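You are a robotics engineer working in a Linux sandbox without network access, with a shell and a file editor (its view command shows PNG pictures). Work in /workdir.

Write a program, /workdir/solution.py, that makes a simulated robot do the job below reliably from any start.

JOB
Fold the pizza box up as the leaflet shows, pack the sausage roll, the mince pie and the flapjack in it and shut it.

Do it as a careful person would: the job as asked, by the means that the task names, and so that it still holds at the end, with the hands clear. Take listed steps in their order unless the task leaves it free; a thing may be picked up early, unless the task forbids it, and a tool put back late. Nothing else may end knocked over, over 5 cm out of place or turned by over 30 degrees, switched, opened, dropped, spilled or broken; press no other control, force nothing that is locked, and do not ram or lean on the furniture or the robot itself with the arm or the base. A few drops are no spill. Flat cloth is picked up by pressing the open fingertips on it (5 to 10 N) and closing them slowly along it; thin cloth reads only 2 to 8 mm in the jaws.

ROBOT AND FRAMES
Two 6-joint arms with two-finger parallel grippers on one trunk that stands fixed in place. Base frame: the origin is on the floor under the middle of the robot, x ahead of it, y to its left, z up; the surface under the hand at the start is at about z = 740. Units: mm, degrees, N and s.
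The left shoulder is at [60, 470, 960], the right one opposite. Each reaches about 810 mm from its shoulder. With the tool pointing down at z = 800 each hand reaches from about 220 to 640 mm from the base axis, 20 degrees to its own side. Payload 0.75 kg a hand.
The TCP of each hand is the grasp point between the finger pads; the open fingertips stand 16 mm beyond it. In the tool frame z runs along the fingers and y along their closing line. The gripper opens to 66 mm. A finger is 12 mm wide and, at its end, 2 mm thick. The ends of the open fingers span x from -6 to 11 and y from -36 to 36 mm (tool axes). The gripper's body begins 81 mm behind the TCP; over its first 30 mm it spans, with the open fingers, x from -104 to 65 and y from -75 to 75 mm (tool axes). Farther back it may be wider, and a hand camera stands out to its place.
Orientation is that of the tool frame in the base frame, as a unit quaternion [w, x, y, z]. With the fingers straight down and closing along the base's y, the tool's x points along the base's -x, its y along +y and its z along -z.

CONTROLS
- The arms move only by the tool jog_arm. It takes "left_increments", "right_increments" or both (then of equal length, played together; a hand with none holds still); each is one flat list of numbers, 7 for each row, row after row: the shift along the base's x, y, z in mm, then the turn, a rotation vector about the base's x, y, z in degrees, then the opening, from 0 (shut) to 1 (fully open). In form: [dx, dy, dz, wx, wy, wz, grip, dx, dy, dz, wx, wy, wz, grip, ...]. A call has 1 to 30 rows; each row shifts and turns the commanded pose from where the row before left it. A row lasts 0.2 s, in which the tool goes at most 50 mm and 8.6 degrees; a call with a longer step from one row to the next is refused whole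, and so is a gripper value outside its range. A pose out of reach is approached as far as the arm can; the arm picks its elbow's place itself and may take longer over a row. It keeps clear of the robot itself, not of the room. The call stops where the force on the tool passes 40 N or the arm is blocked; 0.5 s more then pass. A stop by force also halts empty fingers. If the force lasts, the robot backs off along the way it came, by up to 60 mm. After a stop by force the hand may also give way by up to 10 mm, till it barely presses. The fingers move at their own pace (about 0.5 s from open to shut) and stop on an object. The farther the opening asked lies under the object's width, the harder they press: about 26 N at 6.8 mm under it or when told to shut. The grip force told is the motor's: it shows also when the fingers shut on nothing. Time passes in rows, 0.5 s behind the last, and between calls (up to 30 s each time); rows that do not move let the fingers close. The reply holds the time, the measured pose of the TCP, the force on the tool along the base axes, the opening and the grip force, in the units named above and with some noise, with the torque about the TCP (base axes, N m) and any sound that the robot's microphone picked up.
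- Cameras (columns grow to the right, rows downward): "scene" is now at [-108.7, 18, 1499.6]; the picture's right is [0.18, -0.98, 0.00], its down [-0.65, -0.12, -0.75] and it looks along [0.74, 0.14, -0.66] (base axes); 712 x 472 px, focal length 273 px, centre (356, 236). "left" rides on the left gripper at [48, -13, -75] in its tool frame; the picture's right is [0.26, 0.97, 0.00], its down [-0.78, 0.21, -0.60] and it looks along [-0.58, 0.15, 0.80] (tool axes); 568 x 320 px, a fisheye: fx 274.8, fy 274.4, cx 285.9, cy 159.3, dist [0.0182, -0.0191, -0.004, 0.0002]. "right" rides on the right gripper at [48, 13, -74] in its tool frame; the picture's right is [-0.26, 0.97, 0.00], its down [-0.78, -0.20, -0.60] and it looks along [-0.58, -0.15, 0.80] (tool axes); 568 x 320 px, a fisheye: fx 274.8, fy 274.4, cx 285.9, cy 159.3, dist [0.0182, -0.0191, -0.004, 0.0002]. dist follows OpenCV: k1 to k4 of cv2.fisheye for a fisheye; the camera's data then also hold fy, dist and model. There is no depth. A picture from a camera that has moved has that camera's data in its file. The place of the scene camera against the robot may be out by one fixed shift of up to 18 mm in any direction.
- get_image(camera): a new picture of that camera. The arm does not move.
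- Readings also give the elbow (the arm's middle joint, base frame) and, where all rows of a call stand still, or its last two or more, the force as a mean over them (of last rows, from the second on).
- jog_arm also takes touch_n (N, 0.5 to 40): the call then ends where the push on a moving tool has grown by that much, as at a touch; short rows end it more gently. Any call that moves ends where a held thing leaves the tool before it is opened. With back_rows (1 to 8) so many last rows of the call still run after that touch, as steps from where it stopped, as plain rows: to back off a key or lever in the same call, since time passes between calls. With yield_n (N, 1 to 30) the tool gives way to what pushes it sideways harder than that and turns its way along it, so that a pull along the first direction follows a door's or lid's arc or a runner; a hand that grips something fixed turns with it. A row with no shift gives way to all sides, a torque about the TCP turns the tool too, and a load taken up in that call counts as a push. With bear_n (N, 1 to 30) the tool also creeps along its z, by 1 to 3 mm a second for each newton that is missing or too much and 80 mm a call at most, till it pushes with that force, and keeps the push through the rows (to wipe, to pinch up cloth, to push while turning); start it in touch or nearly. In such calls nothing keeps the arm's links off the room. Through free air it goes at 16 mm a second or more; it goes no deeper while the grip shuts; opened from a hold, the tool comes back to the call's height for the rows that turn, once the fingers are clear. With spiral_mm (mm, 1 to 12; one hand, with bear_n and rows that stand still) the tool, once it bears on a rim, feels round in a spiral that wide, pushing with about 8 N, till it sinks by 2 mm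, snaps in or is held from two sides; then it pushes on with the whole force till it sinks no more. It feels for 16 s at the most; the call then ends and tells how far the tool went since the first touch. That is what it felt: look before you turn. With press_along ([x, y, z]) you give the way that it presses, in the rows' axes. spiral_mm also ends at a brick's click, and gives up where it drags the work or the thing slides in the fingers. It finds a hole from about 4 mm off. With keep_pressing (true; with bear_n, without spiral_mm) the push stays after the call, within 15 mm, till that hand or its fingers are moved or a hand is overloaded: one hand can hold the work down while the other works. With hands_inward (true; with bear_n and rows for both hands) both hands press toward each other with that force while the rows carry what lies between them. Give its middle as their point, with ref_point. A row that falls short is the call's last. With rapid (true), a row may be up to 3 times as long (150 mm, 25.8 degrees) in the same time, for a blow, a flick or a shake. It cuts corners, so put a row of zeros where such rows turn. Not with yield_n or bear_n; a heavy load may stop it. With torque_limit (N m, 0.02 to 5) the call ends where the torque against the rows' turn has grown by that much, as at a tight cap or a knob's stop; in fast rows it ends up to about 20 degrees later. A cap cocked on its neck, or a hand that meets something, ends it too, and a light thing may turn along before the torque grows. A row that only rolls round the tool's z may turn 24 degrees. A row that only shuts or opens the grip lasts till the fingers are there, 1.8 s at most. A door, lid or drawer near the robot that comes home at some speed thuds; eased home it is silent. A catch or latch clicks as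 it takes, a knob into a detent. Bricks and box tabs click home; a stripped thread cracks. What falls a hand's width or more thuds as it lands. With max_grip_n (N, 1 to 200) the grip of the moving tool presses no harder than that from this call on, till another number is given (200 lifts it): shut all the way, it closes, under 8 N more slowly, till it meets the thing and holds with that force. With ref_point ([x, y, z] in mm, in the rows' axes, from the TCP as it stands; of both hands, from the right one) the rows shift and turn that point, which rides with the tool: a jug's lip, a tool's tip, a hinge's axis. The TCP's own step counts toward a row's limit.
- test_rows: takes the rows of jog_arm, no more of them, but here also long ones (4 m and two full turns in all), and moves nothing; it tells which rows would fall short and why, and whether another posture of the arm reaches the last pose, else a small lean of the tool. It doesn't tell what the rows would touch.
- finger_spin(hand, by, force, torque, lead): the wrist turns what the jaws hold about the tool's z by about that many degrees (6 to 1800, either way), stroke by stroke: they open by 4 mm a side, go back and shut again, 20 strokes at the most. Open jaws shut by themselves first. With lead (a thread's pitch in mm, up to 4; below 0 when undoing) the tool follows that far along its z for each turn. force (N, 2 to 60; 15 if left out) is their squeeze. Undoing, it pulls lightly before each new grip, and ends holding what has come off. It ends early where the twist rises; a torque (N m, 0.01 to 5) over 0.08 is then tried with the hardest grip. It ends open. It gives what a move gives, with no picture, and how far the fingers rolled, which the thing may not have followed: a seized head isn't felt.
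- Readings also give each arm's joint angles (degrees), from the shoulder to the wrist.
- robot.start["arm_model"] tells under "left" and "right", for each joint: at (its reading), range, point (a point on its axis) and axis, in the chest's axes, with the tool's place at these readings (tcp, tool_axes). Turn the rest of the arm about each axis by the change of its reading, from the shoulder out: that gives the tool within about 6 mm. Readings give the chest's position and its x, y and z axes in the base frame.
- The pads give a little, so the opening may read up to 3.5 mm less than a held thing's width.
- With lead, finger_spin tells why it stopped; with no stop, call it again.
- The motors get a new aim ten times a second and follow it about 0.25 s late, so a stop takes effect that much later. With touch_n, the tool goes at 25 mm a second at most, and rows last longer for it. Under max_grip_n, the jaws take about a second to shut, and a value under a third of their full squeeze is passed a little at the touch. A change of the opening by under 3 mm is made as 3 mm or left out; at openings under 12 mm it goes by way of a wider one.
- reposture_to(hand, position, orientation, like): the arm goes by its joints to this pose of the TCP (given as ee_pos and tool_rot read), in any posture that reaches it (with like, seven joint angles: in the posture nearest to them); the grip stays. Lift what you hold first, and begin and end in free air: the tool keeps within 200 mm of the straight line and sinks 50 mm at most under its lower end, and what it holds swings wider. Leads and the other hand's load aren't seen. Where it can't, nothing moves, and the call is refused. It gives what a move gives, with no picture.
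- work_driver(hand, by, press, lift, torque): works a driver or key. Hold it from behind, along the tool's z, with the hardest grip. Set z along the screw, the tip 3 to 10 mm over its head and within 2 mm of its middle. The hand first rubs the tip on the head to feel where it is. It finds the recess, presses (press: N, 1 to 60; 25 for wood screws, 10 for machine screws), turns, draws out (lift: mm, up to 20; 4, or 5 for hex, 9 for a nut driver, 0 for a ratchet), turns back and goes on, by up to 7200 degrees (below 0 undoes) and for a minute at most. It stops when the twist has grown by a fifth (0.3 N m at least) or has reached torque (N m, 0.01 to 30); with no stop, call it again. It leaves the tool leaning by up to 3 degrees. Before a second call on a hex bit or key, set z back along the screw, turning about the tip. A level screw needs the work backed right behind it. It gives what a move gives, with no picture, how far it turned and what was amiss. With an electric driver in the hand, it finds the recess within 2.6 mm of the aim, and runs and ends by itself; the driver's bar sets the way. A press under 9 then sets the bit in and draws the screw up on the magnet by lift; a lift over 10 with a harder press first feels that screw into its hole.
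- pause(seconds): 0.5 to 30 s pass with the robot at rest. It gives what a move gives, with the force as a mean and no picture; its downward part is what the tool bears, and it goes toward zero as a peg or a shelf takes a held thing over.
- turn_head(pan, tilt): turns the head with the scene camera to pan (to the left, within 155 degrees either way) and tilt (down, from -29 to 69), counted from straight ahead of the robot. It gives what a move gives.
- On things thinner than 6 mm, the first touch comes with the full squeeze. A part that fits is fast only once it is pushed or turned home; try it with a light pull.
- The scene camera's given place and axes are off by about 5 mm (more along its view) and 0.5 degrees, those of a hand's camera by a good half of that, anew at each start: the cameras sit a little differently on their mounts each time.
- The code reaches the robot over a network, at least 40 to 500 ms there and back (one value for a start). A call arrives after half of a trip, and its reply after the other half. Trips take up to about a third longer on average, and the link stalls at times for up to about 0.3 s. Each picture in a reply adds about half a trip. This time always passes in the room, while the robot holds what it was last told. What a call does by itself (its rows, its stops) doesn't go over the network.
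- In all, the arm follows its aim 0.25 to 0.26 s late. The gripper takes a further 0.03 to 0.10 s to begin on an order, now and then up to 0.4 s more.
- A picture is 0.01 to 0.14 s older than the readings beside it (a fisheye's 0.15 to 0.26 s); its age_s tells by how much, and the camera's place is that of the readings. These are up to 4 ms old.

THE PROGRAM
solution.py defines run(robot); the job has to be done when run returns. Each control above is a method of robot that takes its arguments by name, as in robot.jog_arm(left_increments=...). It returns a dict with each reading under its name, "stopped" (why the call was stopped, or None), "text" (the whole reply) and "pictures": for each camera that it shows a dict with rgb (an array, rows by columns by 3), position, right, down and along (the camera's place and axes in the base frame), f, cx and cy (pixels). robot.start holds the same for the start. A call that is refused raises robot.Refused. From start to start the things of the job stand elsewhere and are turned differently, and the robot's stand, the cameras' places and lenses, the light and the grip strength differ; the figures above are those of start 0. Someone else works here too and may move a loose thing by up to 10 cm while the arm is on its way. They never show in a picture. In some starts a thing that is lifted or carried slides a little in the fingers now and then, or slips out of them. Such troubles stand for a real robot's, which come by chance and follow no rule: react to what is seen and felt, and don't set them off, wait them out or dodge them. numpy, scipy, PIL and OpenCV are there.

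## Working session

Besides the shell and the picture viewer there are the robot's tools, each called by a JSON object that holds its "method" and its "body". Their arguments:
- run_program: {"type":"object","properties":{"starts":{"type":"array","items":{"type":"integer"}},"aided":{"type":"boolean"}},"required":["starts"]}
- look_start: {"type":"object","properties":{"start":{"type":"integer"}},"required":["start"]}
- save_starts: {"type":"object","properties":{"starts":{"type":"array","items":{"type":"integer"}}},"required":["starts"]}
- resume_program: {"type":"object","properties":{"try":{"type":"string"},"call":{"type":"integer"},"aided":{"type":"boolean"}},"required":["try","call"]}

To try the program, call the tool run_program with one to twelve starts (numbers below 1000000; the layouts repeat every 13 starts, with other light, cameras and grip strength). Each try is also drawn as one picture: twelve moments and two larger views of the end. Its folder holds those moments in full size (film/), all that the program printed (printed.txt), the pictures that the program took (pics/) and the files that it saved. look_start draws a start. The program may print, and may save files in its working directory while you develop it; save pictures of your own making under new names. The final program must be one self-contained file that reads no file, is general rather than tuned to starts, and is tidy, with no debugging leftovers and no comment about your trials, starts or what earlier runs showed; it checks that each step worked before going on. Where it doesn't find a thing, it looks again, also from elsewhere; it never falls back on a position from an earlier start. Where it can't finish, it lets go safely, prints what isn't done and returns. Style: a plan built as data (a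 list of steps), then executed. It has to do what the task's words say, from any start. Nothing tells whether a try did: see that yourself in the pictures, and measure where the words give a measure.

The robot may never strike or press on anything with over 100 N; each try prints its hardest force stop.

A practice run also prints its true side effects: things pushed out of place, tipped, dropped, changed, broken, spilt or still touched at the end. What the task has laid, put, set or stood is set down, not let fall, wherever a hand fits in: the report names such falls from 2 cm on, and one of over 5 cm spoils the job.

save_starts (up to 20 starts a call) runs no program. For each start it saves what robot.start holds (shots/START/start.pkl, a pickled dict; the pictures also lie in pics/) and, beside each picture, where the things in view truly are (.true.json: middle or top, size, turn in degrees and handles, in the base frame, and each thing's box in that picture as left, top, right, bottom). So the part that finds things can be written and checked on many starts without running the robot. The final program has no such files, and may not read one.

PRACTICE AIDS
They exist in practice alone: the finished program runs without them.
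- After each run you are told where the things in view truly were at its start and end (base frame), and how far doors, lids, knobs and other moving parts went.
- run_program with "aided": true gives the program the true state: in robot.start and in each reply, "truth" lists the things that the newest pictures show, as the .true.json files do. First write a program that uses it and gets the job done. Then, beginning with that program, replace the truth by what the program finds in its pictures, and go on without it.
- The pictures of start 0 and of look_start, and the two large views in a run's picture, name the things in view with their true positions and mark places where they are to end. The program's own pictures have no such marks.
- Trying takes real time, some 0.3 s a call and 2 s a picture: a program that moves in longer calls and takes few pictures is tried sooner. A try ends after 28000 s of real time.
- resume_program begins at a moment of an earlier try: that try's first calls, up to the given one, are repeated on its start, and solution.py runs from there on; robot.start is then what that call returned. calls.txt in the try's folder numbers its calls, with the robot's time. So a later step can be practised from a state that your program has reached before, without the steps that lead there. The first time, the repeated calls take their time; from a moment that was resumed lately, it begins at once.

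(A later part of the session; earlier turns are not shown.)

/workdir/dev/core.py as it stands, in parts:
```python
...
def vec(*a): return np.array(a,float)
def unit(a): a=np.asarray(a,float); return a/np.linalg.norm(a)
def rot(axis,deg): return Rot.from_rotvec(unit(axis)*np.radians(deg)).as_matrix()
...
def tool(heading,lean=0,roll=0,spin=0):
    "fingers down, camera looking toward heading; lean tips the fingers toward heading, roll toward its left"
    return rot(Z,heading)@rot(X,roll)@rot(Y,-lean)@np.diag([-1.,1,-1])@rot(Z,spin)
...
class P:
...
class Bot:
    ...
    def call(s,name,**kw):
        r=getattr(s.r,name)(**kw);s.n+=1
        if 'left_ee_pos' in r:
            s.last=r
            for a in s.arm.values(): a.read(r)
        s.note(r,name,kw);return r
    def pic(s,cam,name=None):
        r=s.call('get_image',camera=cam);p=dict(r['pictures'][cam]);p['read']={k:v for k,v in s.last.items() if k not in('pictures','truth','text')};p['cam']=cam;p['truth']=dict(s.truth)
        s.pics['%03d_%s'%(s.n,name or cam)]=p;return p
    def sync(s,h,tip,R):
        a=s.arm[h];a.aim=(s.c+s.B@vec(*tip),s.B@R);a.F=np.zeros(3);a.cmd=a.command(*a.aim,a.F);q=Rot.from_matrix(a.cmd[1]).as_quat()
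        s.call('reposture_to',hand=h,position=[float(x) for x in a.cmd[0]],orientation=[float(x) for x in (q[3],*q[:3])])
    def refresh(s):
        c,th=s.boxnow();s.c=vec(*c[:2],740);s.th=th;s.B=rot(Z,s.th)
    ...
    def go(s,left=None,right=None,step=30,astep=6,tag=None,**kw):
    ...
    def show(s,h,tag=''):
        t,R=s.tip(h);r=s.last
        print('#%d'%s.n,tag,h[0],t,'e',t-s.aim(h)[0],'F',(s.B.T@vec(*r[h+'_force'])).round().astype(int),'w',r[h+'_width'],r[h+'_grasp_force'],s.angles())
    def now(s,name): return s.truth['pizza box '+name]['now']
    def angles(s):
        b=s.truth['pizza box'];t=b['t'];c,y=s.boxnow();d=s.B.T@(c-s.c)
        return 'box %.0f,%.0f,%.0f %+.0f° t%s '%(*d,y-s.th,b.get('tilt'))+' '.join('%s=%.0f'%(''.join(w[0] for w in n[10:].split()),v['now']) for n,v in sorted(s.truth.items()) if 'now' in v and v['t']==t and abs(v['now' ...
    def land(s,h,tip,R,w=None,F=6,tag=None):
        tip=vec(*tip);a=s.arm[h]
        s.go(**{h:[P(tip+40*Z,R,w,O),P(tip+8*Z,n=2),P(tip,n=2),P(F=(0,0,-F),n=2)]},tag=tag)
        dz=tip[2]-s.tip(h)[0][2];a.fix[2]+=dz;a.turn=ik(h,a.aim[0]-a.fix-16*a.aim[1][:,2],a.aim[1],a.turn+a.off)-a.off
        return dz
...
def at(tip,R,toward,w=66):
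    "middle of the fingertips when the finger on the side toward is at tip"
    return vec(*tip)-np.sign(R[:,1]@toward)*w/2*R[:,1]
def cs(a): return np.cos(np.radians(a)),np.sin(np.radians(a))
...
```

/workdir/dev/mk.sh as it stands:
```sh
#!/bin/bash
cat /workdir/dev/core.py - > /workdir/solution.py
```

{"method": "run_program", "body": {"starts": [4], "aided": true}}

```text
start 4: the program ran to its end; ended at 42 s after 24 calls; force stops 0; side effects: none; picture: runs/020_start4/film.png
truly, at the start (base frame, mm): pizza box middle [397.0, -62.0, 742.0], turned 180.0 degrees; sausage roll middle [317.0, 378.0, 759.0], turned -167.0 degrees; pizza box inside top [397.0, -63.0, 743.0], turned 180.0 degrees; mince pie middle [330.0, 294.0, 759.0], turned -171.0 degrees; flapjack middle [343.0, 210.0, 757.0], turned -176.0 degrees; pizza box right front ear middle [294.0, 51.0, 742.0], turned to 0.0 degrees (shut 90.0, open 0.0); pizza box right side middle [293.0, -61.0, 742.0], turned to -0.0 degrees (shut 90.0, open 0.0); pizza box front wall middle [398.0, 48.0, 742.0], turned to -0.0 degrees (shut 90.0, open 0.0); pizza box wall top middle [398.0, 74.0, 742.0], turned to 0.0 degrees (shut 90.0, open 0.0); pizza box inner wall middle [398.0, 99.0, 742.0], turned to 0.0 degrees (shut 90.0, open 0.0); slate board middle [330.0, 294.0, 744.0], turned -171.0 degrees; pizza box right back ear middle [293.0, -170.0, 742.0], turned to -0.0 degrees (shut 90.0, open 0.0); pizza box back wall middle [397.0, -171.0, 742.0], turned to -0.0 degrees (shut 90.0, open 0.0); pizza box left front ear middle [502.0, 49.0, 742.0], turned to 0.0 degrees (shut 90.0, open 0.0); pizza box left side middle [501.0, -62.0, 742.0], turned to -0.0 degrees (shut 90.0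, open 0.0); pizza box left back ear middle [501.0, -171.0, 742.0], turned to -0.0 degrees (shut 90.0, open 0.0)
truly, at the end (base frame, mm): pizza box middle [400.0, -59.0, 742.0], turned 179.0 degrees; sausage roll middle [317.0, 378.0, 759.0], turned -167.0 degrees; pizza box inside top [400.0, -60.0, 743.0], turned 179.0 degrees; mince pie middle [330.0, 294.0, 759.0], turned -171.0 degrees; flapjack middle [343.0, 210.0, 757.0], turned -176.0 degrees; pizza box right side middle [296.0, -57.0, 744.0], turned to 7.3 degrees (shut 90.0, open 0.0); pizza box right back ear middle [295.0, -166.0, 744.0], turned to 0.1 degrees (shut 90.0, open 0.0); pizza box right front ear middle [298.0, 55.0, 744.0], turned to 0.1 degrees (shut 90.0, open 0.0); pizza box back wall middle [399.0, -168.0, 741.0], turned to -0.0 degrees (shut 90.0, open 0.0); pizza box front wall middle [402.0, 51.0, 742.0], turned to 0.1 degrees (shut 90.0, open 0.0); pizza box inner wall middle [403.0, 102.0, 742.0], turned to -0.0 degrees (shut 90.0, open 0.0); pizza box wall top middle [402.0, 77.0, 742.0], turned to 0.0 degrees (shut 90.0, open 0.0); pizza box left front ear middle [506.0, 52.0, 742.0], turned to 0.2 degrees (shut 90.0, open 0.0); pizza box right lid wing middle [303.0, -273.0, 742.0], turned to 0.0 degrees (shut 90.0, open 0.0); pizza box left side middle [505.0, -60.0, 742.0], turned to 0.1 degrees (shut 90.0, open 0.0); pizza box lid middle [397.0, -272.0, 741.0], turned to 0.0 degrees (shut 90.0, open 0.0)
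truly, parts that move: pizza box right front ear turns from 90 (shut) to 0 (open) degrees: 0 at the start, 0 to 0.1 on the way, 0.1 at the end; pizza box right side turns from 90 (shut) to 0 (open) degrees: -0 at the start, -0 to 24.4 on the way, 7.3 at the end; pizza box front wall turns from 90 (shut) to 0 (open) degrees: -0 at the start, -0 to 0.1 on the way, 0.1 at the end; pizza box wall top turns from 90 (shut) to 0 (open) degrees: 0 at the start, 0 to 0 on the way, 0 at the end; pizza box inner wall turns from 90 (shut) to 0 (open) degrees: 0 at the start, 0 to 0 on the way, -0 at the end; pizza box right back ear turns from 90 (shut) to 0 (open) degrees: -0 at the start, -0 to 0.1 on the way, 0.1 at the end; pizza box back wall turns from 90 (shut) to 0 (open) degrees: -0 at the start, -0 to -0 on the way, -0 at the end; pizza box left front ear turns from 90 (shut) to 0 (open) degrees: 0 at the start, 0 to 0.2 on the way, 0.2 at the end
#4 press 8 r [-101.9   -0.3    2.4] e [-1.9 -0.3 -0.1] F [-1 -2 20] w 66.0 0.3 box 1,1,1 +0° t0 
[-0.27, -0.43, -0.16]
#5 close r [-97.9  -0.9   2.3] e [ 2.1 -0.9 -0.2] F [ 2  0 21] w 55.2 8.9 box -0,1,1 +0° t0 
#6 8 r [-97.4  -1.4   6.3] e [ 2.4 -1.4 -0.6] F [-3 -5 18] w 54.9 7.1 box -0,1,1 +0° t0 rs=10
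#7 10 r [-97.4  -1.8   7.2] e [ 2.2 -1.8 -0.6] F [-4 -6 18] w 54.9 6.8 box -0,1,1 +0° t0 rs=13
#8 12 r [-97.1  -1.8   8.1] e [ 2.3 -1.8 -0.6] F [-4 -6 18] w 54.9 6.8 box -0,1,1 +0° t0 rs=14
#9 14 r [-93.3  -2.1   8.3] e [ 5.9 -2.1 -1.4] F [ 1 -1 14] w 44.1 0.5 box -2,-0,1 +0° t0 
#10 17 r [-92.3  -2.5   9.1] e [ 6.5 -2.5 -2. ] F [-1 -4 15] w 40.8 0.0 box -3,-0,1 +0° t0 
#12 up r [-100.9    1.1   50.6] e [-0.9  1.1  0.6] F [ 4  9 -4] w 66.0 0.1 box 2,2,2 -0° t0 
#14 press 14 r [-101.7    0.5    2.3] e [-1.7  0.5 -0.2] F [ 0  0 25] w 66.0 0.1 box 0,0,1 +0° t0 
[-0.06, -0.84, -0.24]
#15 close r [-98.1  -0.2   2.2] e [ 1.9 -0.2 -0.3] F [ 0 -1 22] w 56.1 11.2 box -1,-0,1 +0° t0 
#16 8 r [-97.6  -1.1   6.1] e [ 2.1 -1.1 -0.8] F [-2 -5 20] w 55.5 12.3 box -1,-0,1 +0° t0 rs=10
#17 10 r [-97.4  -1.2   7.1] e [ 2.2 -1.2 -0.7] F [-3 -5 20] w 55.5 11.7 box -1,-0,1 +0° t0 rs=12
#18 12 r [-96.9  -1.2   8.2] e [ 2.5 -1.2 -0.6] F [-3 -4 21] w 55.2 12.6 box -1,-0,1 +0° t0 rs=15
#19 14 r [-96.7  -1.4   8.9] e [ 2.4 -1.4 -0.9] F [-3 -6 21] w 54.9 12.4 box -1,-0,1 +0° t0 rs=17
#20 17 r [-96.3  -1.6  10.6] e [ 2.5 -1.6 -0.6] F [-4 -6 21] w 54.6 11.2 box -1,-0,1 +0° t0 rs=21
#21 20 r [-95.6  -2.2  11.9] e [ 2.7 -2.2 -0.7] F [-4 -6 22] w 54.3 12.0 box -1,-0,1 +0° t0 rs=24
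#22 25 r [-90.   -2.5  11.6] e [ 7.4 -2.5 -3.2] F [ 0 -4 20] w 40.5 0.1 box -3,-0,1 +0° t0 rs=7
#24 up r [-100.8    1.5   51.1] e [-0.8  1.5  1.1] F [ 5  9 -3] w 65.4 0.0 box 1,1,2 +0° t0 rs=7
```

```bash
cd /workdir; dev/mk.sh <<'E'
def exp(b):
    b.sync('right',(-60,-200,160),tool(80,10));b.sync('left',(0,160,160),tool(-80,30))
    h='right';N=20;v=-20
    R=tool(90,10,-2)
    b.land(h,(-97,v,2.5),R,66,12);b.go(right=P(F=(0,0,-26),n=2),tag='press')
    b.go(right=[P(w=40),P(n=4)],max_grip_n=N,tag='close')
    w=b.last['right_width'];piv=vec(-97+w/2,v,3)
    for a in (15,25,30,35,40):
        b.go(right=P(piv-rot(Y,a)@X*w/2,rot(Y,a)@R),tag=a)
        if b.last['right_width']<44: break
    b.pic(h)
    Pv=lambda r,w,F=None,n=1:P(piv-rot(Y,r+2)@X*w/2,tool(90,10,r),w,F,n)
    b.go(right=[Pv(a-2,66,(0,0,-12),2),Pv(0,66)],tag='regrip');b.pic(h)
    if b.now('right side')<15: return
    for r,w in ((0,58),(8,54),(16,50),(22,44),(25,35),(25,25),(25,15),(25,5),(25,0)):
        b.go(right=Pv(r,w,n=2),tag=(r,w))
    b.pic(h)
    b.go(right=Pv(25,40,n=3),tag='open');b.call('pause',seconds=20);print(b.angles());b.pic(h)
E
```

```text
(no output)
```

{"method": "run_program", "body": {"starts": [4], "aided": true}}

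```text
start 4: the program ran to its end; ended at 23 s after 12 calls; force stops 0; side effects: bake box is still touched; picture: runs/021_start4/film.png
truly, at the start (base frame, mm): pizza box middle [397.0, -62.0, 742.0], turned 180.0 degrees; sausage roll middle [317.0, 378.0, 759.0], turned -167.0 degrees; pizza box inside top [397.0, -63.0, 743.0], turned 180.0 degrees; mince pie middle [330.0, 294.0, 759.0], turned -171.0 degrees; flapjack middle [343.0, 210.0, 757.0], turned -176.0 degrees; pizza box right front ear middle [294.0, 51.0, 742.0], turned to 0.0 degrees (shut 90.0, open 0.0); pizza box right side middle [293.0, -61.0, 742.0], turned to -0.0 degrees (shut 90.0, open 0.0); pizza box front wall middle [398.0, 48.0, 742.0], turned to -0.0 degrees (shut 90.0, open 0.0); pizza box wall top middle [398.0, 74.0, 742.0], turned to 0.0 degrees (shut 90.0, open 0.0); pizza box inner wall middle [398.0, 99.0, 742.0], turned to 0.0 degrees (shut 90.0, open 0.0); slate board middle [330.0, 294.0, 744.0], turned -171.0 degrees; pizza box right back ear middle [293.0, -170.0, 742.0], turned to -0.0 degrees (shut 90.0, open 0.0); pizza box back wall middle [397.0, -171.0, 742.0], turned to -0.0 degrees (shut 90.0, open 0.0); pizza box left front ear middle [502.0, 49.0, 742.0], turned to 0.0 degrees (shut 90.0, open 0.0); pizza box left side middle [501.0, -62.0, 742.0], turned to -0.0 degrees (shut 90.0, open 0.0); pizza box left back ear middle [501.0, -171.0, 742.0], turned to -0.0 degrees (shut 90.0, open 0.0)
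truly, at the end (base frame, mm): pizza box middle [405.0, -58.0, 741.0], turned 179.0 degrees; sausage roll middle [317.0, 378.0, 759.0], turned -167.0 degrees; pizza box inside top [405.0, -60.0, 743.0], turned 179.0 degrees; mince pie middle [330.0, 294.0, 759.0], turned -171.0 degrees; flapjack middle [343.0, 210.0, 757.0], turned -176.0 degrees; pizza box right side middle [301.0, -56.0, 746.0], turned to 12.3 degrees (shut 90.0, open 0.0); pizza box right back ear middle [299.0, -165.0, 746.0], turned to 0.0 degrees (shut 90.0, open 0.0); pizza box back wall middle [403.0, -167.0, 741.0], turned to 0.0 degrees (shut 90.0, open 0.0); pizza box right front ear middle [304.0, 56.0, 746.0], turned to 0.0 degrees (shut 90.0, open 0.0); pizza box inner wall middle [408.0, 103.0, 742.0], turned to -0.0 degrees (shut 90.0, open 0.0); pizza box wall top middle [407.0, 77.0, 742.0], turned to 0.0 degrees (shut 90.0, open 0.0); pizza box front wall middle [407.0, 51.0, 742.0], turned to 0.2 degrees (shut 90.0, open 0.0); pizza box right lid wing middle [306.0, -272.0, 742.0], turned to 0.0 degrees (shut 90.0, open 0.0); pizza box lid middle [400.0, -271.0, 742.0], turned to -0.0 degrees (shut 90.0, open 0.0); pizza box left front ear middle [511.0, 52.0, 742.0], turned to 0.1 degrees (shut 90.0, open 0.0); pizza box left side middle [509.0, -60.0, 742.0], turned to 0.0 degrees (shut 90.0, open 0.0)
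truly, parts that move: pizza box right front ear turns from 90 (shut) to 0 (open) degrees: 0 at the start, 0 to 0 on the way, 0 at the end; pizza box right side turns from 90 (shut) to 0 (open) degrees: -0 at the start, -0 to 35.8 on the way, 12.3 at the end; pizza box front wall turns from 90 (shut) to 0 (open) degrees: -0 at the start, -0 to 0.2 on the way, 0.2 at the end; pizza box wall top turns from 90 (shut) to 0 (open) degrees: 0 at the start, 0 to 0 on the way, 0 at the end; pizza box inner wall turns from 90 (shut) to 0 (open) degrees: 0 at the start, 0 to 0 on the way, -0 at the end; pizza box right back ear turns from 90 (shut) to 0 (open) degrees: -0 at the start, -0 to -0 on the way, 0 at the end; pizza box back wall turns from 90 (shut) to 0 (open) degrees: -0 at the start, -0 to -0 on the way, 0 at the end; pizza box left front ear turns from 90 (shut) to 0 (open) degrees: 0 at the start, 0 to 0.1 on the way, 0.1 at the end
#4 press r [-98.7 -21.    2.1] e [-1.7 -1.  -0.4] F [-1 -2 27] w 66.0 0.3 box 1,1,1 +0° t0 
#5 close r [-96.  -21.3   2.1] e [ 1.  -1.3 -0.4] F [ 1 -1 28] w 58.5 19.4 box -0,1,1 +0° t0 
#6 15 r [-94.3 -22.4   9.9] e [ 1.7 -2.4 -0.7] F [-5 -8 28] w 57.3 17.6 box -0,1,1 +0° t0 rs=20
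#7 25 r [-98.5 -23.2  13. ] e [-4.2 -3.2 -2.4] F [-6 -8 27] w 45.3 11.8 box -0,1,1 -0° t0 rs=28
#8 30 r [-98.3 -23.2  14. ] e [-5.2 -3.2 -3.6] F [-10 -11  29] w 44.1 12.2 box 1,1,1 -0° t0 rs=31
#9 35 r [-97.4 -23.8  15.5] e [-5.7 -3.8 -4.3] F [-10 -12  28] w 43.2 10.0 box 1,1,1 -0° t0 rs=36
#11 regrip r [-105.9  -17.1    3.7] e [-5.2  2.9 -0.4] F [3 8 3] w 65.7 0.0 box 8,4,1 -1° t0 rs=12
```

```bash
cd /workdir; dev/mk.sh <<'E'
def exp(b):
    b.sync('right',(-60,-200,160),tool(80,10));b.sync('left',(0,160,160),tool(-80,30))
    b.land('left',(-10,40,6),tool(-75,35),20,12)
    b.go(left=[P(F=(5,0,-12),n=2),P((25,40,6),n=6),P(F=(0,0,-12),n=2),P(F=O,n=2),P((10,140,100))]);b.refresh()
    h='right';N=16;v=-40
    R=tool(90,10,-2)
    b.land(h,(-97,v,2.5),R,66,12);b.go(right=P(F=(0,0,-26),n=2),tag='press')
    b.go(right=[P(w=35),P(n=4)],max_grip_n=N,tag='close')
    w=b.last['right_width'];piv=vec(-97+w/2,v,3)
    b.go(right=[P(piv-rot(Y,a)@X*w/2,rot(Y,a)@R) for a in range(5,41,5)],tag='roll')
    Pv=lambda r,w,F=None,n=1:P(piv-rot(Y,r+2)@X*w/2,tool(90,10,r),w,F,n)
    b.go(right=[Pv(38,66,(0,0,-8),2),P(F=O,n=2),P((-110,v-20,70),tool(90,15,-15))],tag='off',max_grip_n=200);b.refresh()
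    b.land('left',(20,50,6),tool(-75,40),20,15,tag='hold')
    def arc(a,r,roll,F=O):
        R=tool(90,15,roll);return P(at((-81.4-r*cs(a)[0]-2*cs(a)[1],v,1+r*cs(a)[1]),R,-X),R,66,F)
    b.go(right=[arc(25,62,-25),arc(3,56,-25),arc(4,36,-25)],step=10,tag='under');b.pic(h)
    f=lambda a:vec(cs(a)[1],0,cs(a)[0])*4
    roll=lambda a:np.interp(a,(10,60,120),(-25,-20,10))
    for top in (40,60,75,90,105,120,135,150):
        b.go(right=[arc(a,36,roll(a),f(a)*min(1,a/30)) for a in np.arange(10 if top==40 else top-50,top+1,5)],tag=top)
        if top in(60,120): b.pic(h)
        b.go(right=[arc(a,36,roll(a)) for a in np.arange(top-10,max(top-55,3),-10)]);print(b.angles())
    b.call('pause',seconds=30);print(b.angles())
E
```

```text
(no output)
```

{"method": "run_program", "body": {"starts": [4], "aided": true}}

```text
start 4: the program ran to its end; ended at 99 s after 31 calls; force stops 0; side effects: bake box is still touched; picture: runs/022_start4/film.png
truly, at the start (base frame, mm): pizza box middle [397.0, -62.0, 742.0], turned 180.0 degrees; sausage roll middle [317.0, 378.0, 759.0], turned -167.0 degrees; pizza box inside top [397.0, -63.0, 743.0], turned 180.0 degrees; mince pie middle [330.0, 294.0, 759.0], turned -171.0 degrees; flapjack middle [343.0, 210.0, 757.0], turned -176.0 degrees; pizza box right front ear middle [294.0, 51.0, 742.0], turned to 0.0 degrees (shut 90.0, open 0.0); pizza box right side middle [293.0, -61.0, 742.0], turned to -0.0 degrees (shut 90.0, open 0.0); pizza box front wall middle [398.0, 48.0, 742.0], turned to -0.0 degrees (shut 90.0, open 0.0); pizza box wall top middle [398.0, 74.0, 742.0], turned to 0.0 degrees (shut 90.0, open 0.0); pizza box inner wall middle [398.0, 99.0, 742.0], turned to 0.0 degrees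 (shut 90.0, open 0.0); slate board middle [330.0, 294.0, 744.0], turned -171.0 degrees; pizza box right back ear middle [293.0, -170.0, 742.0], turned to -0.0 degrees (shut 90.0, open 0.0); pizza box back wall middle [397.0, -171.0, 742.0], turned to -0.0 degrees (shut 90.0, open 0.0); pizza box left front ear middle [502.0, 49.0, 742.0], turned to 0.0 degrees (shut 90.0, open 0.0); pizza box left side middle [501.0, -62.0, 742.0], turned to -0.0 degrees (shut 90.0, open 0.0); pizza box left back ear middle [501.0, -171.0, 742.0], turned to -0.0 degrees (shut 90.0, open 0.0)
truly, at the end (base frame, mm): pizza box middle [435.0, -66.0, 741.0], turned -178.0 degrees; sausage roll middle [317.0, 378.0, 759.0], turned -167.0 degrees; pizza box inside top [435.0, -67.0, 743.0], turned -178.0 degrees; mince pie middle [330.0, 294.0, 759.0], turned -171.0 degrees; flapjack middle [343.0, 210.0, 757.0], turned -176.0 degrees; pizza box front wall middle [431.0, 44.0, 742.0], turned to 0.1 degrees (shut 90.0, open 0.0); pizza box wall top middle [430.0, 70.0, 742.0], turned to 0.0 degrees (shut 90.0, open 0.0); pizza box right side middle [332.0, -69.0, 749.0], turned to 18.9 degrees (shut 90.0, open 0.0); pizza box right back ear middle [336.0, -178.0, 749.0], turned to 0.0 degrees (shut 90.0, open 0.0); pizza box inner wall middle [429.0, 95.0, 742.0], turned to -0.0 degrees (shut 90.0, open 0.0); pizza box back wall middle [439.0, -175.0, 742.0], turned to 0.0 degrees (shut 90.0, open 0.0); pizza box left front ear middle [535.0, 50.0, 742.0], turned to 0.1 degrees (shut 90.0, open 0.0); pizza box left side middle [539.0, -62.0, 742.0], turned to 0.0 degrees (shut 90.0, open 0.0); pizza box right front ear middle [328.0, 42.0, 749.0], turned to 0.0 degrees (shut 90.0,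 open 0.0); pizza box left back ear middle [543.0, -170.0, 742.0], turned to 0.0 degrees (shut 90.0, open 0.0); pizza box right lid wing middle [349.0, -285.0, 742.0], turned to 0.0 degrees (shut 90.0, open 0.0)
truly, parts that move: pizza box right front ear turns from 90 (shut) to 0 (open) degrees: 0 at the start, 0 to 0.1 on the way, 0 at the end; pizza box right side turns from 90 (shut) to 0 (open) degrees: -0 at the start, -0 to 43.2 on the way, 18.9 at the end; pizza box front wall turns from 90 (shut) to 0 (open) degrees: -0 at the start, -0 to 0.1 on the way, 0.1 at the end; pizza box wall top turns from 90 (shut) to 0 (open) degrees: 0 at the start, 0 to 0 on the way, 0 at the end; pizza box inner wall turns from 90 (shut) to 0 (open) degrees: 0 at the start, 0 to 0 on the way, -0 at the end; pizza box right back ear turns from 90 (shut) to 0 (open) degrees: -0 at the start, -0 to -0 on the way, 0 at the end; pizza box back wall turns from 90 (shut) to 0 (open) degrees: -0 at the start, -0 to 0.1 on the way, 0 at the end; pizza box left front ear turns from 90 (shut) to 0 (open) degrees: 0 at the start, 0 to 0.1 on the way, 0.1 at the end
#6 press r [-99.1 -40.2   2.3] e [-2.1 -0.2 -0.2] F [-1 -1 30] w 66.0 0.0 box 0,0,1 +0° t0 
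#7 close r [-96.5 -40.9   2.3] e [ 0.5 -0.9 -0.2] F [ 2  2 29] w 58.8 14.7 box -1,-1,1 +0° t0 
#8 roll r [-85.7 -44.2  16. ] e [ 4.4 -4.2 -5.9] F [-5 -4 22] w 39.9 0.0 box -2,-0,1 +0° t0 rs=17
#9 off r [-110.5  -59.3   70.5] e [-0.5  0.7  0.5] F [ 5  8 -5] w 66.0 0.0 box 1,3,2 -0° t0 rs=17
#10 hold l [19.7 48.6  6.6] e [-0.3 -1.4  0.6] F [-6  5 20] w 20.4 0.1 box 1,-1,1 +0° t0 rs=17
#11 under r [-85.9 -39.8  18.4] e [1.6 0.2 0.9] F [-2 -3  4] w 66.0 0.0 box 1,-1,1 +0° t0 rs=17
#13 40 r [-82.  -40.8  35.3] e [-2.3 -0.8 -1.2] F [-2 -2 -7] w 66.0 0.0 box 1,-2,1 +0° t0 rs=32
box 1,-2,1 +0° t0 rs=19
#15 60 r [-74.5 -42.7  41.1] e [-4.4 -2.7 -2.4] F [-5 -2 -7] w 66.0 0.3 box 4,-2,1 +1° t0 rs=43
box 4,-1,1 +1° t0 rs=19
#18 75 r [-50.8 -44.6  46.5] e [ 9.6 -4.6  3.6] F [-5 -6  2] w 66.0 0.0 box 10,-1,1 +4° t0 rs=19
box 10,-1,1 +4° t0 rs=19
#20 90 r [-40.8 -45.4  42.4] e [ 9.7 -5.4  2.5] F [-5 -6  3] w 66.0 0.1 box 10,-1,1 +4° t0 rs=19
box 10,-1,1 +4° t0 rs=19
#22 105 r [-32.2 -46.1  35.7] e [ 8.9 -6.1  1.4] F [-6 -5  3] w 66.0 0.0 box 10,-1,1 +4° t0 rs=19
box 10,-1,1 +4° t0 rs=19
#24 120 r [-24.9 -46.2  25.8] e [ 7.7 -6.2 -0.7] F [-7 -6  3] w 66.0 0.1 box 10,-1,1 +4° t0 rs=19
box 10,-1,1 +4° t0 rs=19
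#27 135 r [-18.8 -46.3  19.3] e [ 6.  -6.3 -1.4] F [-7 -6  3] w 66.0 0.0 box 10,-1,1 +4° t0 rs=19
box 10,-1,1 +4° t0 rs=19
#29 150 r [-15.  -45.7  10.9] e [ 3.7 -5.7 -2.3] F [-8 -7  3] w 66.0 0.0 box 10,-1,1 +4° t0 rs=19
box 10,-1,1 +4° t0 rs=19
box 10,-2,1 +4° t0 rs=19
```

```bash
cd /workdir; dev/mk.sh <<'E'
def exp(b):
    b.sync('right',(-60,-200,160),tool(80,10));b.sync('left',(0,160,160),tool(-80,30))
    h='right';N=16;v=-20
    R=tool(90,10,-2)
    b.land(h,(-97,v,2.5),R,66,12);b.go(right=P(F=(0,0,-26),n=2),tag='press')
    b.go(right=[P(w=35),P(n=4)],max_grip_n=N,tag='close')
    w=b.last['right_width'];piv=vec(-97+w/2,v,3)
    b.go(right=[P(piv-rot(Y,a)@X*w/2,rot(Y,a)@R) for a in range(5,41,5)],tag='roll')
    b.go(right=[P(w=66,F=(0,0,-8),n=2),P(F=O,n=2),P((-100,v,50),tool(90,10,0))],tag='off',max_grip_n=200);b.refresh()
    piv=vec(-74,v,3)
    Pv=lambda r,w,F=None,n=1:P(piv-rot(Y,r)@X*w/2,tool(90,10,r),w,F,n)
    b.land(h,Pv(0,66).tip,Pv(0,66).R,66,12)
    for cyc in range(3):
        b.go(right=[Pv(0,66,(0,0,-20)),Pv(0,45,n=3),P(n=2)],tag='close',max_grip_n=20)
        for r,w in ((10,42),(20,38),(30,34),(30,20),(30,0)):
            p=Pv(r,max(w,b.last['right_width']-8),n=2);p.w=w
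            b.go(right=[p,P(n=1)],tag=(r,w))
            if w==20 and b.last['right_width']>32: break
        b.pic(h)
        if b.last['right_width']<25: break
        b.go(right=[Pv(30,60,(0,0,-12),3),Pv(0,66)],tag='regrip')
    for r in (30,40):
        b.go(right=[Pv(r,0,(0,0,-10),3),P(n=2)],tag=r,max_grip_n=200)
        b.go(right=[Pv(r,30,n=3),Pv(0,30)],tag='open');b.pic(h)
    b.call('pause',seconds=20);print(b.angles())
E
```

```text
(no output)
```

{"method": "run_program", "body": {"starts": [4], "aided": true}}

```text
start 4: the program ran to its end; ended at 90 s after 36 calls; force stops 1, the hardest at 40 N; side effects: bake box right side is still touched; picture: runs/023_start4/film.png
truly, at the start (base frame, mm): pizza box middle [397.0, -62.0, 742.0], turned 180.0 degrees; sausage roll middle [317.0, 378.0, 759.0], turned -167.0 degrees; pizza box inside top [397.0, -63.0, 743.0], turned 180.0 degrees; mince pie middle [330.0, 294.0, 759.0], turned -171.0 degrees; flapjack middle [343.0, 210.0, 757.0], turned -176.0 degrees; pizza box right front ear middle [294.0, 51.0, 742.0], turned to 0.0 degrees (shut 90.0, open 0.0); pizza box right side middle [293.0, -61.0, 742.0], turned to -0.0 degrees (shut 90.0, open 0.0); pizza box front wall middle [398.0, 48.0, 742.0], turned to -0.0 degrees (shut 90.0, open 0.0); pizza box wall top middle [398.0, 74.0, 742.0], turned to 0.0 degrees (shut 90.0, open 0.0); pizza box inner wall middle [398.0, 99.0, 742.0], turned to 0.0 degrees (shut 90.0, open 0.0); slate board middle [330.0, 294.0, 744.0], turned -171.0 degrees; pizza box right back ear middle [293.0, -170.0, 742.0], turned to -0.0 degrees (shut 90.0, open 0.0); pizza box back wall middle [397.0, -171.0, 742.0], turned to -0.0 degrees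 (shut 90.0, open 0.0); pizza box left front ear middle [502.0, 49.0, 742.0], turned to 0.0 degrees (shut 90.0, open 0.0); pizza box left side middle [501.0, -62.0, 742.0], turned to -0.0 degrees (shut 90.0, open 0.0); pizza box left back ear middle [501.0, -171.0, 742.0], turned to -0.0 degrees (shut 90.0, open 0.0)
truly, at the end (base frame, mm): pizza box middle [422.0, -53.0, 742.0], turned 177.0 degrees; sausage roll middle [317.0, 378.0, 759.0], turned -167.0 degrees; pizza box inside top [422.0, -55.0, 743.0], turned 177.0 degrees; mince pie middle [330.0, 294.0, 759.0], turned -171.0 degrees; flapjack middle [343.0, 210.0, 757.0], turned -176.0 degrees; pizza box right side middle [320.0, -48.0, 750.0], turned to 22.9 degrees (shut 90.0, open 0.0); pizza box right back ear middle [315.0, -157.0, 750.0], turned to 0.0 degrees (shut 90.0, open 0.0); pizza box back wall middle [417.0, -163.0, 741.0], turned to -0.0 degrees (shut 90.0, open 0.0); pizza box right front ear middle [326.0, 63.0, 750.0], turned to 0.0 degrees (shut 90.0, open 0.0); pizza box inner wall middle [430.0, 107.0, 742.0], turned to -0.0 degrees (shut 90.0, open 0.0); pizza box wall top middle [429.0, 82.0, 742.0], turned to -0.0 degrees (shut 90.0, open 0.0); pizza box front wall middle [428.0, 56.0, 742.0], turned to 0.1 degrees (shut 90.0, open 0.0); pizza box right lid wing middle [318.0, -265.0, 742.0], turned to 0.3 degrees (shut 90.0, open 0.0); pizza box lid middle [412.0, -266.0, 741.0], turned to -0.0 degrees (shut 90.0, open 0.0); pizza box left side middle [526.0, -58.0, 742.0], turned to 0.2 degrees (shut 90.0, open 0.0); pizza box left front ear middle [532.0, 53.0, 742.0], turned to 0.0 degrees (shut 90.0, open 0.0)
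truly, parts that move: pizza box right front ear turns from 90 (shut) to 0 (open) degrees: 0 at the start, 0 to 0 on the way, 0 at the end; pizza box right side turns from 90 (shut) to 0 (open) degrees: -0 at the start, -0 to 62.1 on the way, 22.9 at the end; pizza box front wall turns from 90 (shut) to 0 (open) degrees: -0 at the start, -0 to 0.1 on the way, 0.1 at the end; pizza box wall top turns from 90 (shut) to 0 (open) degrees: 0 at the start, 0 to 0 on the way, -0 at the end; pizza box inner wall turns from 90 (shut) to 0 (open) degrees: 0 at the start, 0 to 0 on the way, -0 at the end; pizza box right back ear turns from 90 (shut) to 0 (open) degrees: -0 at the start, -0 to -0 on the way, 0 at the end; pizza box back wall turns from 90 (shut) to 0 (open) degrees: -0 at the start, -0 to 1 on the way, -0 at the end; pizza box left front ear turns from 90 (shut) to 0 (open) degrees: 0 at the start, 0 to 0.1 on the way, 0 at the end
0.2 box 3,5,2 -0° t0 rs=12
#9 close r [-101.9  -20.     3. ] e [-5.4  0.  -0. ] F [-7 -9 26] w 48.3 9.7 box -2,-0,1 +0° t0 rs=12
#10 (10, 42) r [-101.2  -20.7    6.9] e [-6.5 -0.7  0.3] F [ -9 -11  25] w 47.7 14.6 box -2,-0,1 +0° t0 rs=23
#11 (20, 38) r [-101.6  -20.5   10.6] e [-8.9 -0.5  0.8] F [ -9 -10  27] w 42.0 13.0 box -1,-0,1 -0° t0 rs=31
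#12 (30, 34) r [-97.4 -19.6  14.1] e [-8.7  0.4  2.6] F [-13 -13  31] w 41.7 19.0 box 2,1,1 -1° t0 rs=42
#13 (30, 20) r [-95.8 -17.9  14.1] e [-7.2  2.1  2.7] F [-8 -8 29] w 41.7 19.4 box 3,2,1 -1° t0 rs=42
#15 regrip r [-108.4  -18.2    3. ] e [-1.4  1.8  0. ] F [4 9 2] w 66.0 0.1 box 6,-1,1 -1° t0 rs=21
#16 close r [-101.9  -20.     3. ] e [-5.4 -0.   0. ] F [-7 -8 24] w 44.1 0.1 box 2,-2,1 -0° t0 rs=21
#17 (10, 42) r [-99.7 -20.7   6.8] e [-5.  -0.7  0.2] F [-8 -8 24] w 40.8 0.0 box 2,-2,1 -0° t0 rs=29
#18 (20, 38) r [-98.2 -21.5  10.2] e [-6.3 -1.5  0.7] F [-11 -13  29] w 40.5 18.6 box 2,-2,1 -0° t0 rs=39
#19 (30, 34) r [-95.  -21.1  13.5] e [-6.3 -1.1  2. ] F [-13 -14  29] w 39.9 18.6 box 3,-1,1 -1° t0 rs=50
#20 (30, 20) r [-94.6 -20.7  13.5] e [-6.8 -0.7  2.5] F [-11 -14  30] w 39.9 19.3 box 4,-1,1 -1° t0 rs=50
#22 regrip r [-107.3  -19.9    3.5] e [-0.3  0.1  0.5] F [5 7 3] w 63.6 0.5 box 6,-3,1 -1° t0 rs=24
#23 close r [-99.3 -22.    2.8] e [-2.8 -2.  -0.2] F [-6 -9 26] w 44.1 0.0 box 4,-3,1 -1° t0 rs=24
#24 (10, 42) r [-97.3 -22.8   6.6] e [-2.6 -2.8 -0. ] F [ -8 -12  25] w 41.1 0.1 box 4,-2,1 -1° t0 rs=31
#25 (20, 38) r [-95.8 -23.5   9.9] e [-4.  -3.5  0.4] F [-11 -13  28] w 40.2 14.6 box 4,-2,1 -1° t0 rs=41
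#26 (30, 34) r [-92.8 -22.6  13.3] e [-4.1 -2.6  1.8] F [-12 -14  29] w 39.3 17.2 box 6,-1,1 -2° t0 rs=51
#27 (30, 20) r [-92.3 -21.9  13.2] e [-4.7 -1.9  2.4] F [-12 -15  31] w 39.3 17.0 box 6,-1,1 -2° t0 rs=51
#29 regrip r [-105.4  -20.1    3.2] e [ 1.6 -0.1  0.2] F [5 7 3] w 63.6 0.5 box 9,-1,1 -2° t0 rs=26
#30 30 r [-81.  -10.5  19. ] e [-7.   9.5 16. ] F [-13 -13  32] w 27.9 33.1 box 17,8,1 -4° t0 rs=62
#31 open r [-88.2 -17.1   6.4] e [0.8 2.9 3.4] F [5 8 3] w 30.9 1.9 box 22,2,6 -2° t3 bw=1 rs=18
  #33 stopped in row 8 (right hand): the force on the tool passed its limit at 40 N (the readings are from after the stop); the commanded pose is now the measured one
#33 40 r [-74.2 -15.5  17. ] e [0. 0. 0.] F [ 9  9 -4] w 33.0 0.0 box 28,6,1 -3° t0 rs=31
#34 open r [-90.1 -17.2   8.8] e [-1.1  2.8  5.8] F [ 4  8 -2] w 30.6 0.5 box 23,4,2 -2° t0 rs=18
box 22,4,2 -2° t0 rs=23
```

```bash
cd /workdir; cat > dev/prim.py <<'E'
def drag(b,h,u,v,R,d):
    b.land(h,(u,v,6),R,20,12);d=vec(*d,0)
    b.go(**{h:[P(F=unit(d)*6-12*Z,n=2),P(vec(u,v,6)+d,n=6),P(F=(0,0,-12),n=2),P(F=O,n=2),P(vec(u,v,80)+d)]});b.refresh()
def crack(b,h,edge,out,R,N=16,top=35):
    "edge: point on the flap's edge; out: outward direction; R: level tool with the closing line along out"
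    ax=np.cross(out,Z);R=rot(ax,-2)@R;mid=vec(*edge)-out*29+Z*(3+6*np.hypot(*np.cross(R[:,2],Z)[:2])-.5)
    b.land(h,mid,R,66,12);b.go(**{h:P(F=(0,0,-25),n=2)})
    b.go(**{h:[P(w=35),P(n=4)]},max_grip_n=N,tag='pinch')
    w=b.last[h+'_width'];piv=mid-out*w/2
    b.go(**{h:[P(piv+rot(ax,a)@out*w/2,rot(ax,a)@R) for a in range(5,top+1,5)]},tag='roll')
    b.go(**{h:[P(w=66,F=(0,0,-8),n=2),P(F=O,n=2),P(mid+out*10+60*Z,R)]},tag='off',max_grip_n=200);b.refresh()
E
sed -i 's#core.py -#core.py /workdir/dev/prim.py -#' dev/mk.sh
dev/mk.sh <<'E'
def exp(b):
    b.sync('right',(-60,-200,160),tool(80,10));b.sync('left',(0,160,160),tool(-80,30))
    drag(b,'left',-10,40,tool(-75,35),(35,0));b.go(left=P((10,140,100)))
    h='right';v=-30
    crack(b,h,(-126.4,v,0),-X,tool(90,10))
    b.land('left',(20,30,6),tool(-75,40),20,20,tag='hold')
    roll=lambda a:np.interp(a,(10,60,130),(-25,-20,20))
    nrm=lambda a:vec(cs(a)[1],0,cs(a)[0])
    def arc(a,r,f=0):
        R=tool(90,15,roll(a));return P(at(vec(-81.4-r*cs(a)[0],v,1.5+r*cs(a)[1])-2*nrm(a),R,-X),R,66,f*nrm(a))
    b.go(right=[arc(25,62),arc(5,56),arc(8,31)],step=10,tag='under')
    a0=10
    for top in (50,70,90,110,130,150):
        A=np.arange(a0,top+1,5);f=lambda a:min(1,(a-a0)/35)*8
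        b.go(right=[arc(a,30,f(a)) for a in A],left=[P(F=(-f(a)*cs(a)[1]*.8,0,-20)) for a in A],tag=top)
        if top in(70,130): b.pic(h)
        a0=top-55 if top>60 else 8;A=np.arange(top-10,a0-1,-5);g=lambda a:max(0,8-(top-a)/4)
        b.go(right=[arc(a,30,g(a)) for a in A],left=[P(F=(-g(a)*cs(a)[1]*.8,0,-20)) for a in A],tag='back')
    b.call('pause',seconds=30);print(b.angles())
E
```

```text
(no output)
```

{"method": "run_program", "body": {"starts": [4], "aided": true}}

```text
start 4: the program ran to its end; ended at 102 s after 27 calls; force stops 1, the hardest at 40 N; side effects: bake box is still touched; picture: runs/024_start4/film.png
truly, at the start (base frame, mm): pizza box middle [397.0, -62.0, 742.0], turned 180.0 degrees; sausage roll middle [317.0, 378.0, 759.0], turned -167.0 degrees; pizza box inside top [397.0, -63.0, 743.0], turned 180.0 degrees; mince pie middle [330.0, 294.0, 759.0], turned -171.0 degrees; flapjack middle [343.0, 210.0, 757.0], turned -176.0 degrees; pizza box right front ear middle [294.0, 51.0, 742.0], turned to 0.0 degrees (shut 90.0, open 0.0); pizza box right side middle [293.0, -61.0, 742.0], turned to -0.0 degrees (shut 90.0, open 0.0); pizza box front wall middle [398.0, 48.0, 742.0], turned to -0.0 degrees (shut 90.0, open 0.0); pizza box wall top middle [398.0, 74.0, 742.0], turned to 0.0 degrees (shut 90.0, open 0.0); pizza box inner wall middle [398.0, 99.0, 742.0], turned to 0.0 degrees (shut 90.0, open 0.0); slate board middle [330.0, 294.0, 744.0], turned -171.0 degrees; pizza box right back ear middle [293.0, -170.0, 742.0], turned to -0.0 degrees (shut 90.0, open 0.0); pizza box back wall middle [397.0, -171.0, 742.0], turned to -0.0 degrees (shut 90.0, open 0.0); pizza box left front ear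 middle [502.0, 49.0, 742.0], turned to 0.0 degrees (shut 90.0, open 0.0); pizza box left side middle [501.0, -62.0, 742.0], turned to -0.0 degrees (shut 90.0, open 0.0); pizza box left back ear middle [501.0, -171.0, 742.0], turned to -0.0 degrees (shut 90.0, open 0.0)
truly, at the end (base frame, mm): pizza box middle [465.0, -53.0, 741.0], turned -174.0 degrees; sausage roll middle [317.0, 378.0, 759.0], turned -167.0 degrees; pizza box inside top [465.0, -54.0, 743.0], turned -174.0 degrees; mince pie middle [330.0, 294.0, 759.0], turned -171.0 degrees; flapjack middle [343.0, 210.0, 757.0], turned -176.0 degrees; pizza box right side middle [372.0, -62.0, 761.0], turned to 58.8 degrees (shut 90.0, open 0.0); pizza box front wall middle [454.0, 56.0, 742.0], turned to 0.1 degrees (shut 90.0, open 0.0); pizza box right back ear middle [383.0, -170.0, 761.0], turned to 0.0 degrees (shut 90.0, open 0.0); pizza box wall top middle [452.0, 82.0, 742.0], turned to 0.0 degrees (shut 90.0, open 0.0); pizza box left side middle [568.0, -42.0, 742.0], turned to 0.1 degrees (shut 90.0, open 0.0); pizza box inner wall middle [449.0, 107.0, 742.0], turned to -0.0 degrees (shut 90.0, open 0.0); pizza box right front ear middle [361.0, 50.0, 761.0], turned to 0.0 degrees (shut 90.0, open 0.0); pizza box back wall middle [475.0, -161.0, 741.0], turned to 0.0 degrees (shut 90.0, open 0.0); pizza box right lid wing middle [392.0, -277.0, 742.0], turned to 0.0 degrees (shut 90.0, open 0.0); pizza box left back ear middle [579.0, -151.0, 742.0], turned to 0.1 degrees (shut 90.0, open 0.0); pizza box lid middle [486.0, -265.0, 741.0], turned to -0.0 degrees (shut 90.0, open 0.0)
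truly, parts that move: pizza box right front ear turns from 90 (shut) to 0 (open) degrees: 0 at the start, 0 to 0 on the way, 0 at the end; pizza box right side turns from 90 (shut) to 0 (open) degrees: -0 at the start, -0 to 112 on the way, 58.8 at the end; pizza box front wall turns from 90 (shut) to 0 (open) degrees: -0 at the start, -0 to 0.2 on the way, 0.1 at the end; pizza box wall top turns from 90 (shut) to 0 (open) degrees: 0 at the start, 0 to 0 on the way, 0 at the end; pizza box inner wall turns from 90 (shut) to 0 (open) degrees: 0 at the start, 0 to 0 on the way, -0 at the end; pizza box right back ear turns from 90 (shut) to 0 (open) degrees: -0 at the start, -0 to -0 on the way, 0 at the end; pizza box back wall turns from 90 (shut) to 0 (open) degrees: -0 at the start, -0 to -0 on the way, 0 at the end; pizza box left front ear turns from 90 (shut) to 0 (open) degrees: 0 at the start, 0 to 0.1 on the way, 0 at the end
 [18.6 28.2  6. ] e [-1.4 -1.8 -0. ] F [ 2  4 23] w 20.4 0.3 box 0,0,1 +0° t0 rs=50
#13 50 r [-70.8 -29.1  37.1] e [0.6 0.9 2.1] F [-5  0 -7] w 66.0 0.3 box 0,0,1 +0° t0 rs=50
#14 back l [18.7 28.3  5.8] e [-1.3 -1.7 -0.2] F [-3  5 23] w 20.4 0.4 box 0,0,1 +0° t0 rs=23
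#14 back r [-80.9 -29.6  19.7] e [0.5 0.4 1. ] F [0 2 3] w 66.0 0.1 box 0,0,1 +0° t0 rs=23
#15 70 l [18.5 28.1  6. ] e [-1.5 -1.9  0. ] F [ 4  2 21] w 20.4 0.1 box 0,0,1 +0° t0 rs=73
#15 70 r [-56.5 -31.8  41. ] e [ 6.2 -1.8  3.6] F [-9 -8  3] w 66.0 0.2 box 0,0,1 +0° t0 rs=73
#17 back l [18.8 28.3  5.9] e [-1.2 -1.7 -0.1] F [-3  5 24] w 20.4 0.8 box 0,-1,1 +0° t0 rs=35
#17 back r [-80.9 -28.8  22.3] e [-0.   1.2  1.3] F [1 1 3] w 66.0 0.1 box 0,-1,1 +0° t0 rs=35
#18 90 l [18.6 28.   6. ] e [-1.4 -2.  -0. ] F [ 4  2 22] w 20.4 0.4 box 0,-1,1 +0° t0 rs=98
#18 90 r [-43.7 -32.6  35.3] e [ 6.8 -2.6  2.2] F [-12  -8   4] w 66.0 0.6 box 0,-1,1 +0° t0 rs=98
#19 back l [18.8 28.3  5.9] e [-1.2 -1.7 -0.1] F [-6  7 23] w 20.4 0.6 box 0,-1,1 +0° t0 rs=48
#19 back r [-76.2 -29.6  30.6] e [0.4 0.4 0.9] F [1 2 3] w 66.0 0.2 box 0,-1,1 +0° t0 rs=48
#20 110 l [19.8 28.1  6.4] e [-0.2 -1.9  0.4] F [ 7  1 18] w 20.1 0.0 box 0,-1,1 +0° t0 rs=112
#20 110 r [-36.9 -31.1  28.6] e [ 3.5 -1.1  3.2] F [-17 -14   9] w 66.0 0.2 box 0,-1,1 +0° t0 rs=112
#21 back l [19.3 28.4  6.2] e [-0.7 -1.6  0.2] F [-6  8 24] w 20.4 0.1 box 0,-1,1 +0° t0 rs=57
#21 back r [-68.9 -28.7  37.5] e [0.4 1.3 1. ] F [ 5  8 -6] w 66.0 0.0 box 0,-1,1 +0° t0 rs=57
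#22 130 l [28.3 35.4  6.9] e [8.3 5.4 0.9] F [ 5  5 20] w 18.3 0.0 box 8,4,1 +2° t0 rs=100
#22 130 r [-39.4 -21.3  20.9] e [-6.7  8.7  6.4] F [-23 -16  14] w 66.0 0.5 box 8,4,1 +2° t0 rs=100
#24 back l [27.  34.3  5.8] e [ 7.   4.3 -0.2] F [-5  9 24] w 20.1 0.2 box 10,3,1 +2° t0 rs=59
#24 back r [-58.2 -28.8  37.3] e [0.6 1.2 0.8] F [ 6  8 -4] w 66.0 0.4 box 10,3,1 +2° t0 rs=59
  #25 stopped in row 16 (right hand): the force on the tool passed its limit at 40 N (the readings are from after the stop) (hand on the other arm); the commanded pose is now the measured one
#25 150 l [37.4 42.6  8.1] e [0. 0. 0.] F [-2  4  3] w 20.4 0.4 box 23,9,1 +6° t0 rs=99
#25 150 r [-22.7 -24.5  22. ] e [0. 0. 0.] F [-1 -1  0] w 66.0 0.0 box 23,9,1 +6° t0 rs=99
#26 back l [38.  42.9  7.1] e [ 0.6  0.3 -1. ] F [-1  1 19] w 20.1 0.0 box 36,11,1 +8° t0 rs=59
#26 back r [-48.9 -30.2  28.7] e [-1.1 -0.2 -2.9] F [ 7  8 -5] w 66.0 0.0 box 36,11,1 +8° t0 rs=59
box 36,11,1 +8° t0 rs=59
```

```bash
cd /workdir; dev/mk.sh <<'E'
def exp(b):
    b.sync('right',(-60,-200,160),tool(80,10));b.sync('left',(0,160,160),tool(-80,30))
    drag(b,'left',-10,40,tool(-75,35),(35,0));b.go(left=P((10,140,100)))
    h='right';v=-45
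    crack(b,h,(-126.4,v,0),-X,tool(90,10))
    b.land('left',(25,55,6),tool(-75,40),20,20)
    nrm=lambda a:vec(cs(a)[1],0,cs(a)[0]);R=tool(90,20,-18)
    def arc(a,r,f=0): return P(at(vec(-81.4-r*cs(a)[0],v,1.5+r*cs(a)[1])-2*nrm(a),R,-X),R,66,f*nrm(a))
    b.go(right=[arc(25,62),arc(5,56),arc(8,31)],step=10)
    a0=10
    for top,wait in ((90,0),(90,30),(90,0),(120,0),(140,0),(160,0),(178,0),(178,20)):
        A=np.r_[np.arange(a0,top,8),top];f=lambda a:min(1,(a-a0)/35)*6.5
        b.go(right=[arc(a,30,f(a)) for a in A],left=[P(F=(-f(a)*cs(a)[1]*.8,0,-20)) for a in A]);b.show(h,top)
        if wait: b.call('pause',seconds=wait);b.show(h,'waited')
        if top in(140,178) and not wait: b.pic(h)
        a0=top*.35;A=np.arange(top-8,a0-1,-8);g=lambda a:max(0,6-(top-a)/7)
        b.go(right=[arc(a,30,g(a)) for a in A],left=[P(F=(-g(a)*cs(a)[1]*.8,0,-20)) for a in A]);print('   back',b.angles())
    b.call('pause',seconds=30);print(b.angles())
E
```

```text
(no output)
```

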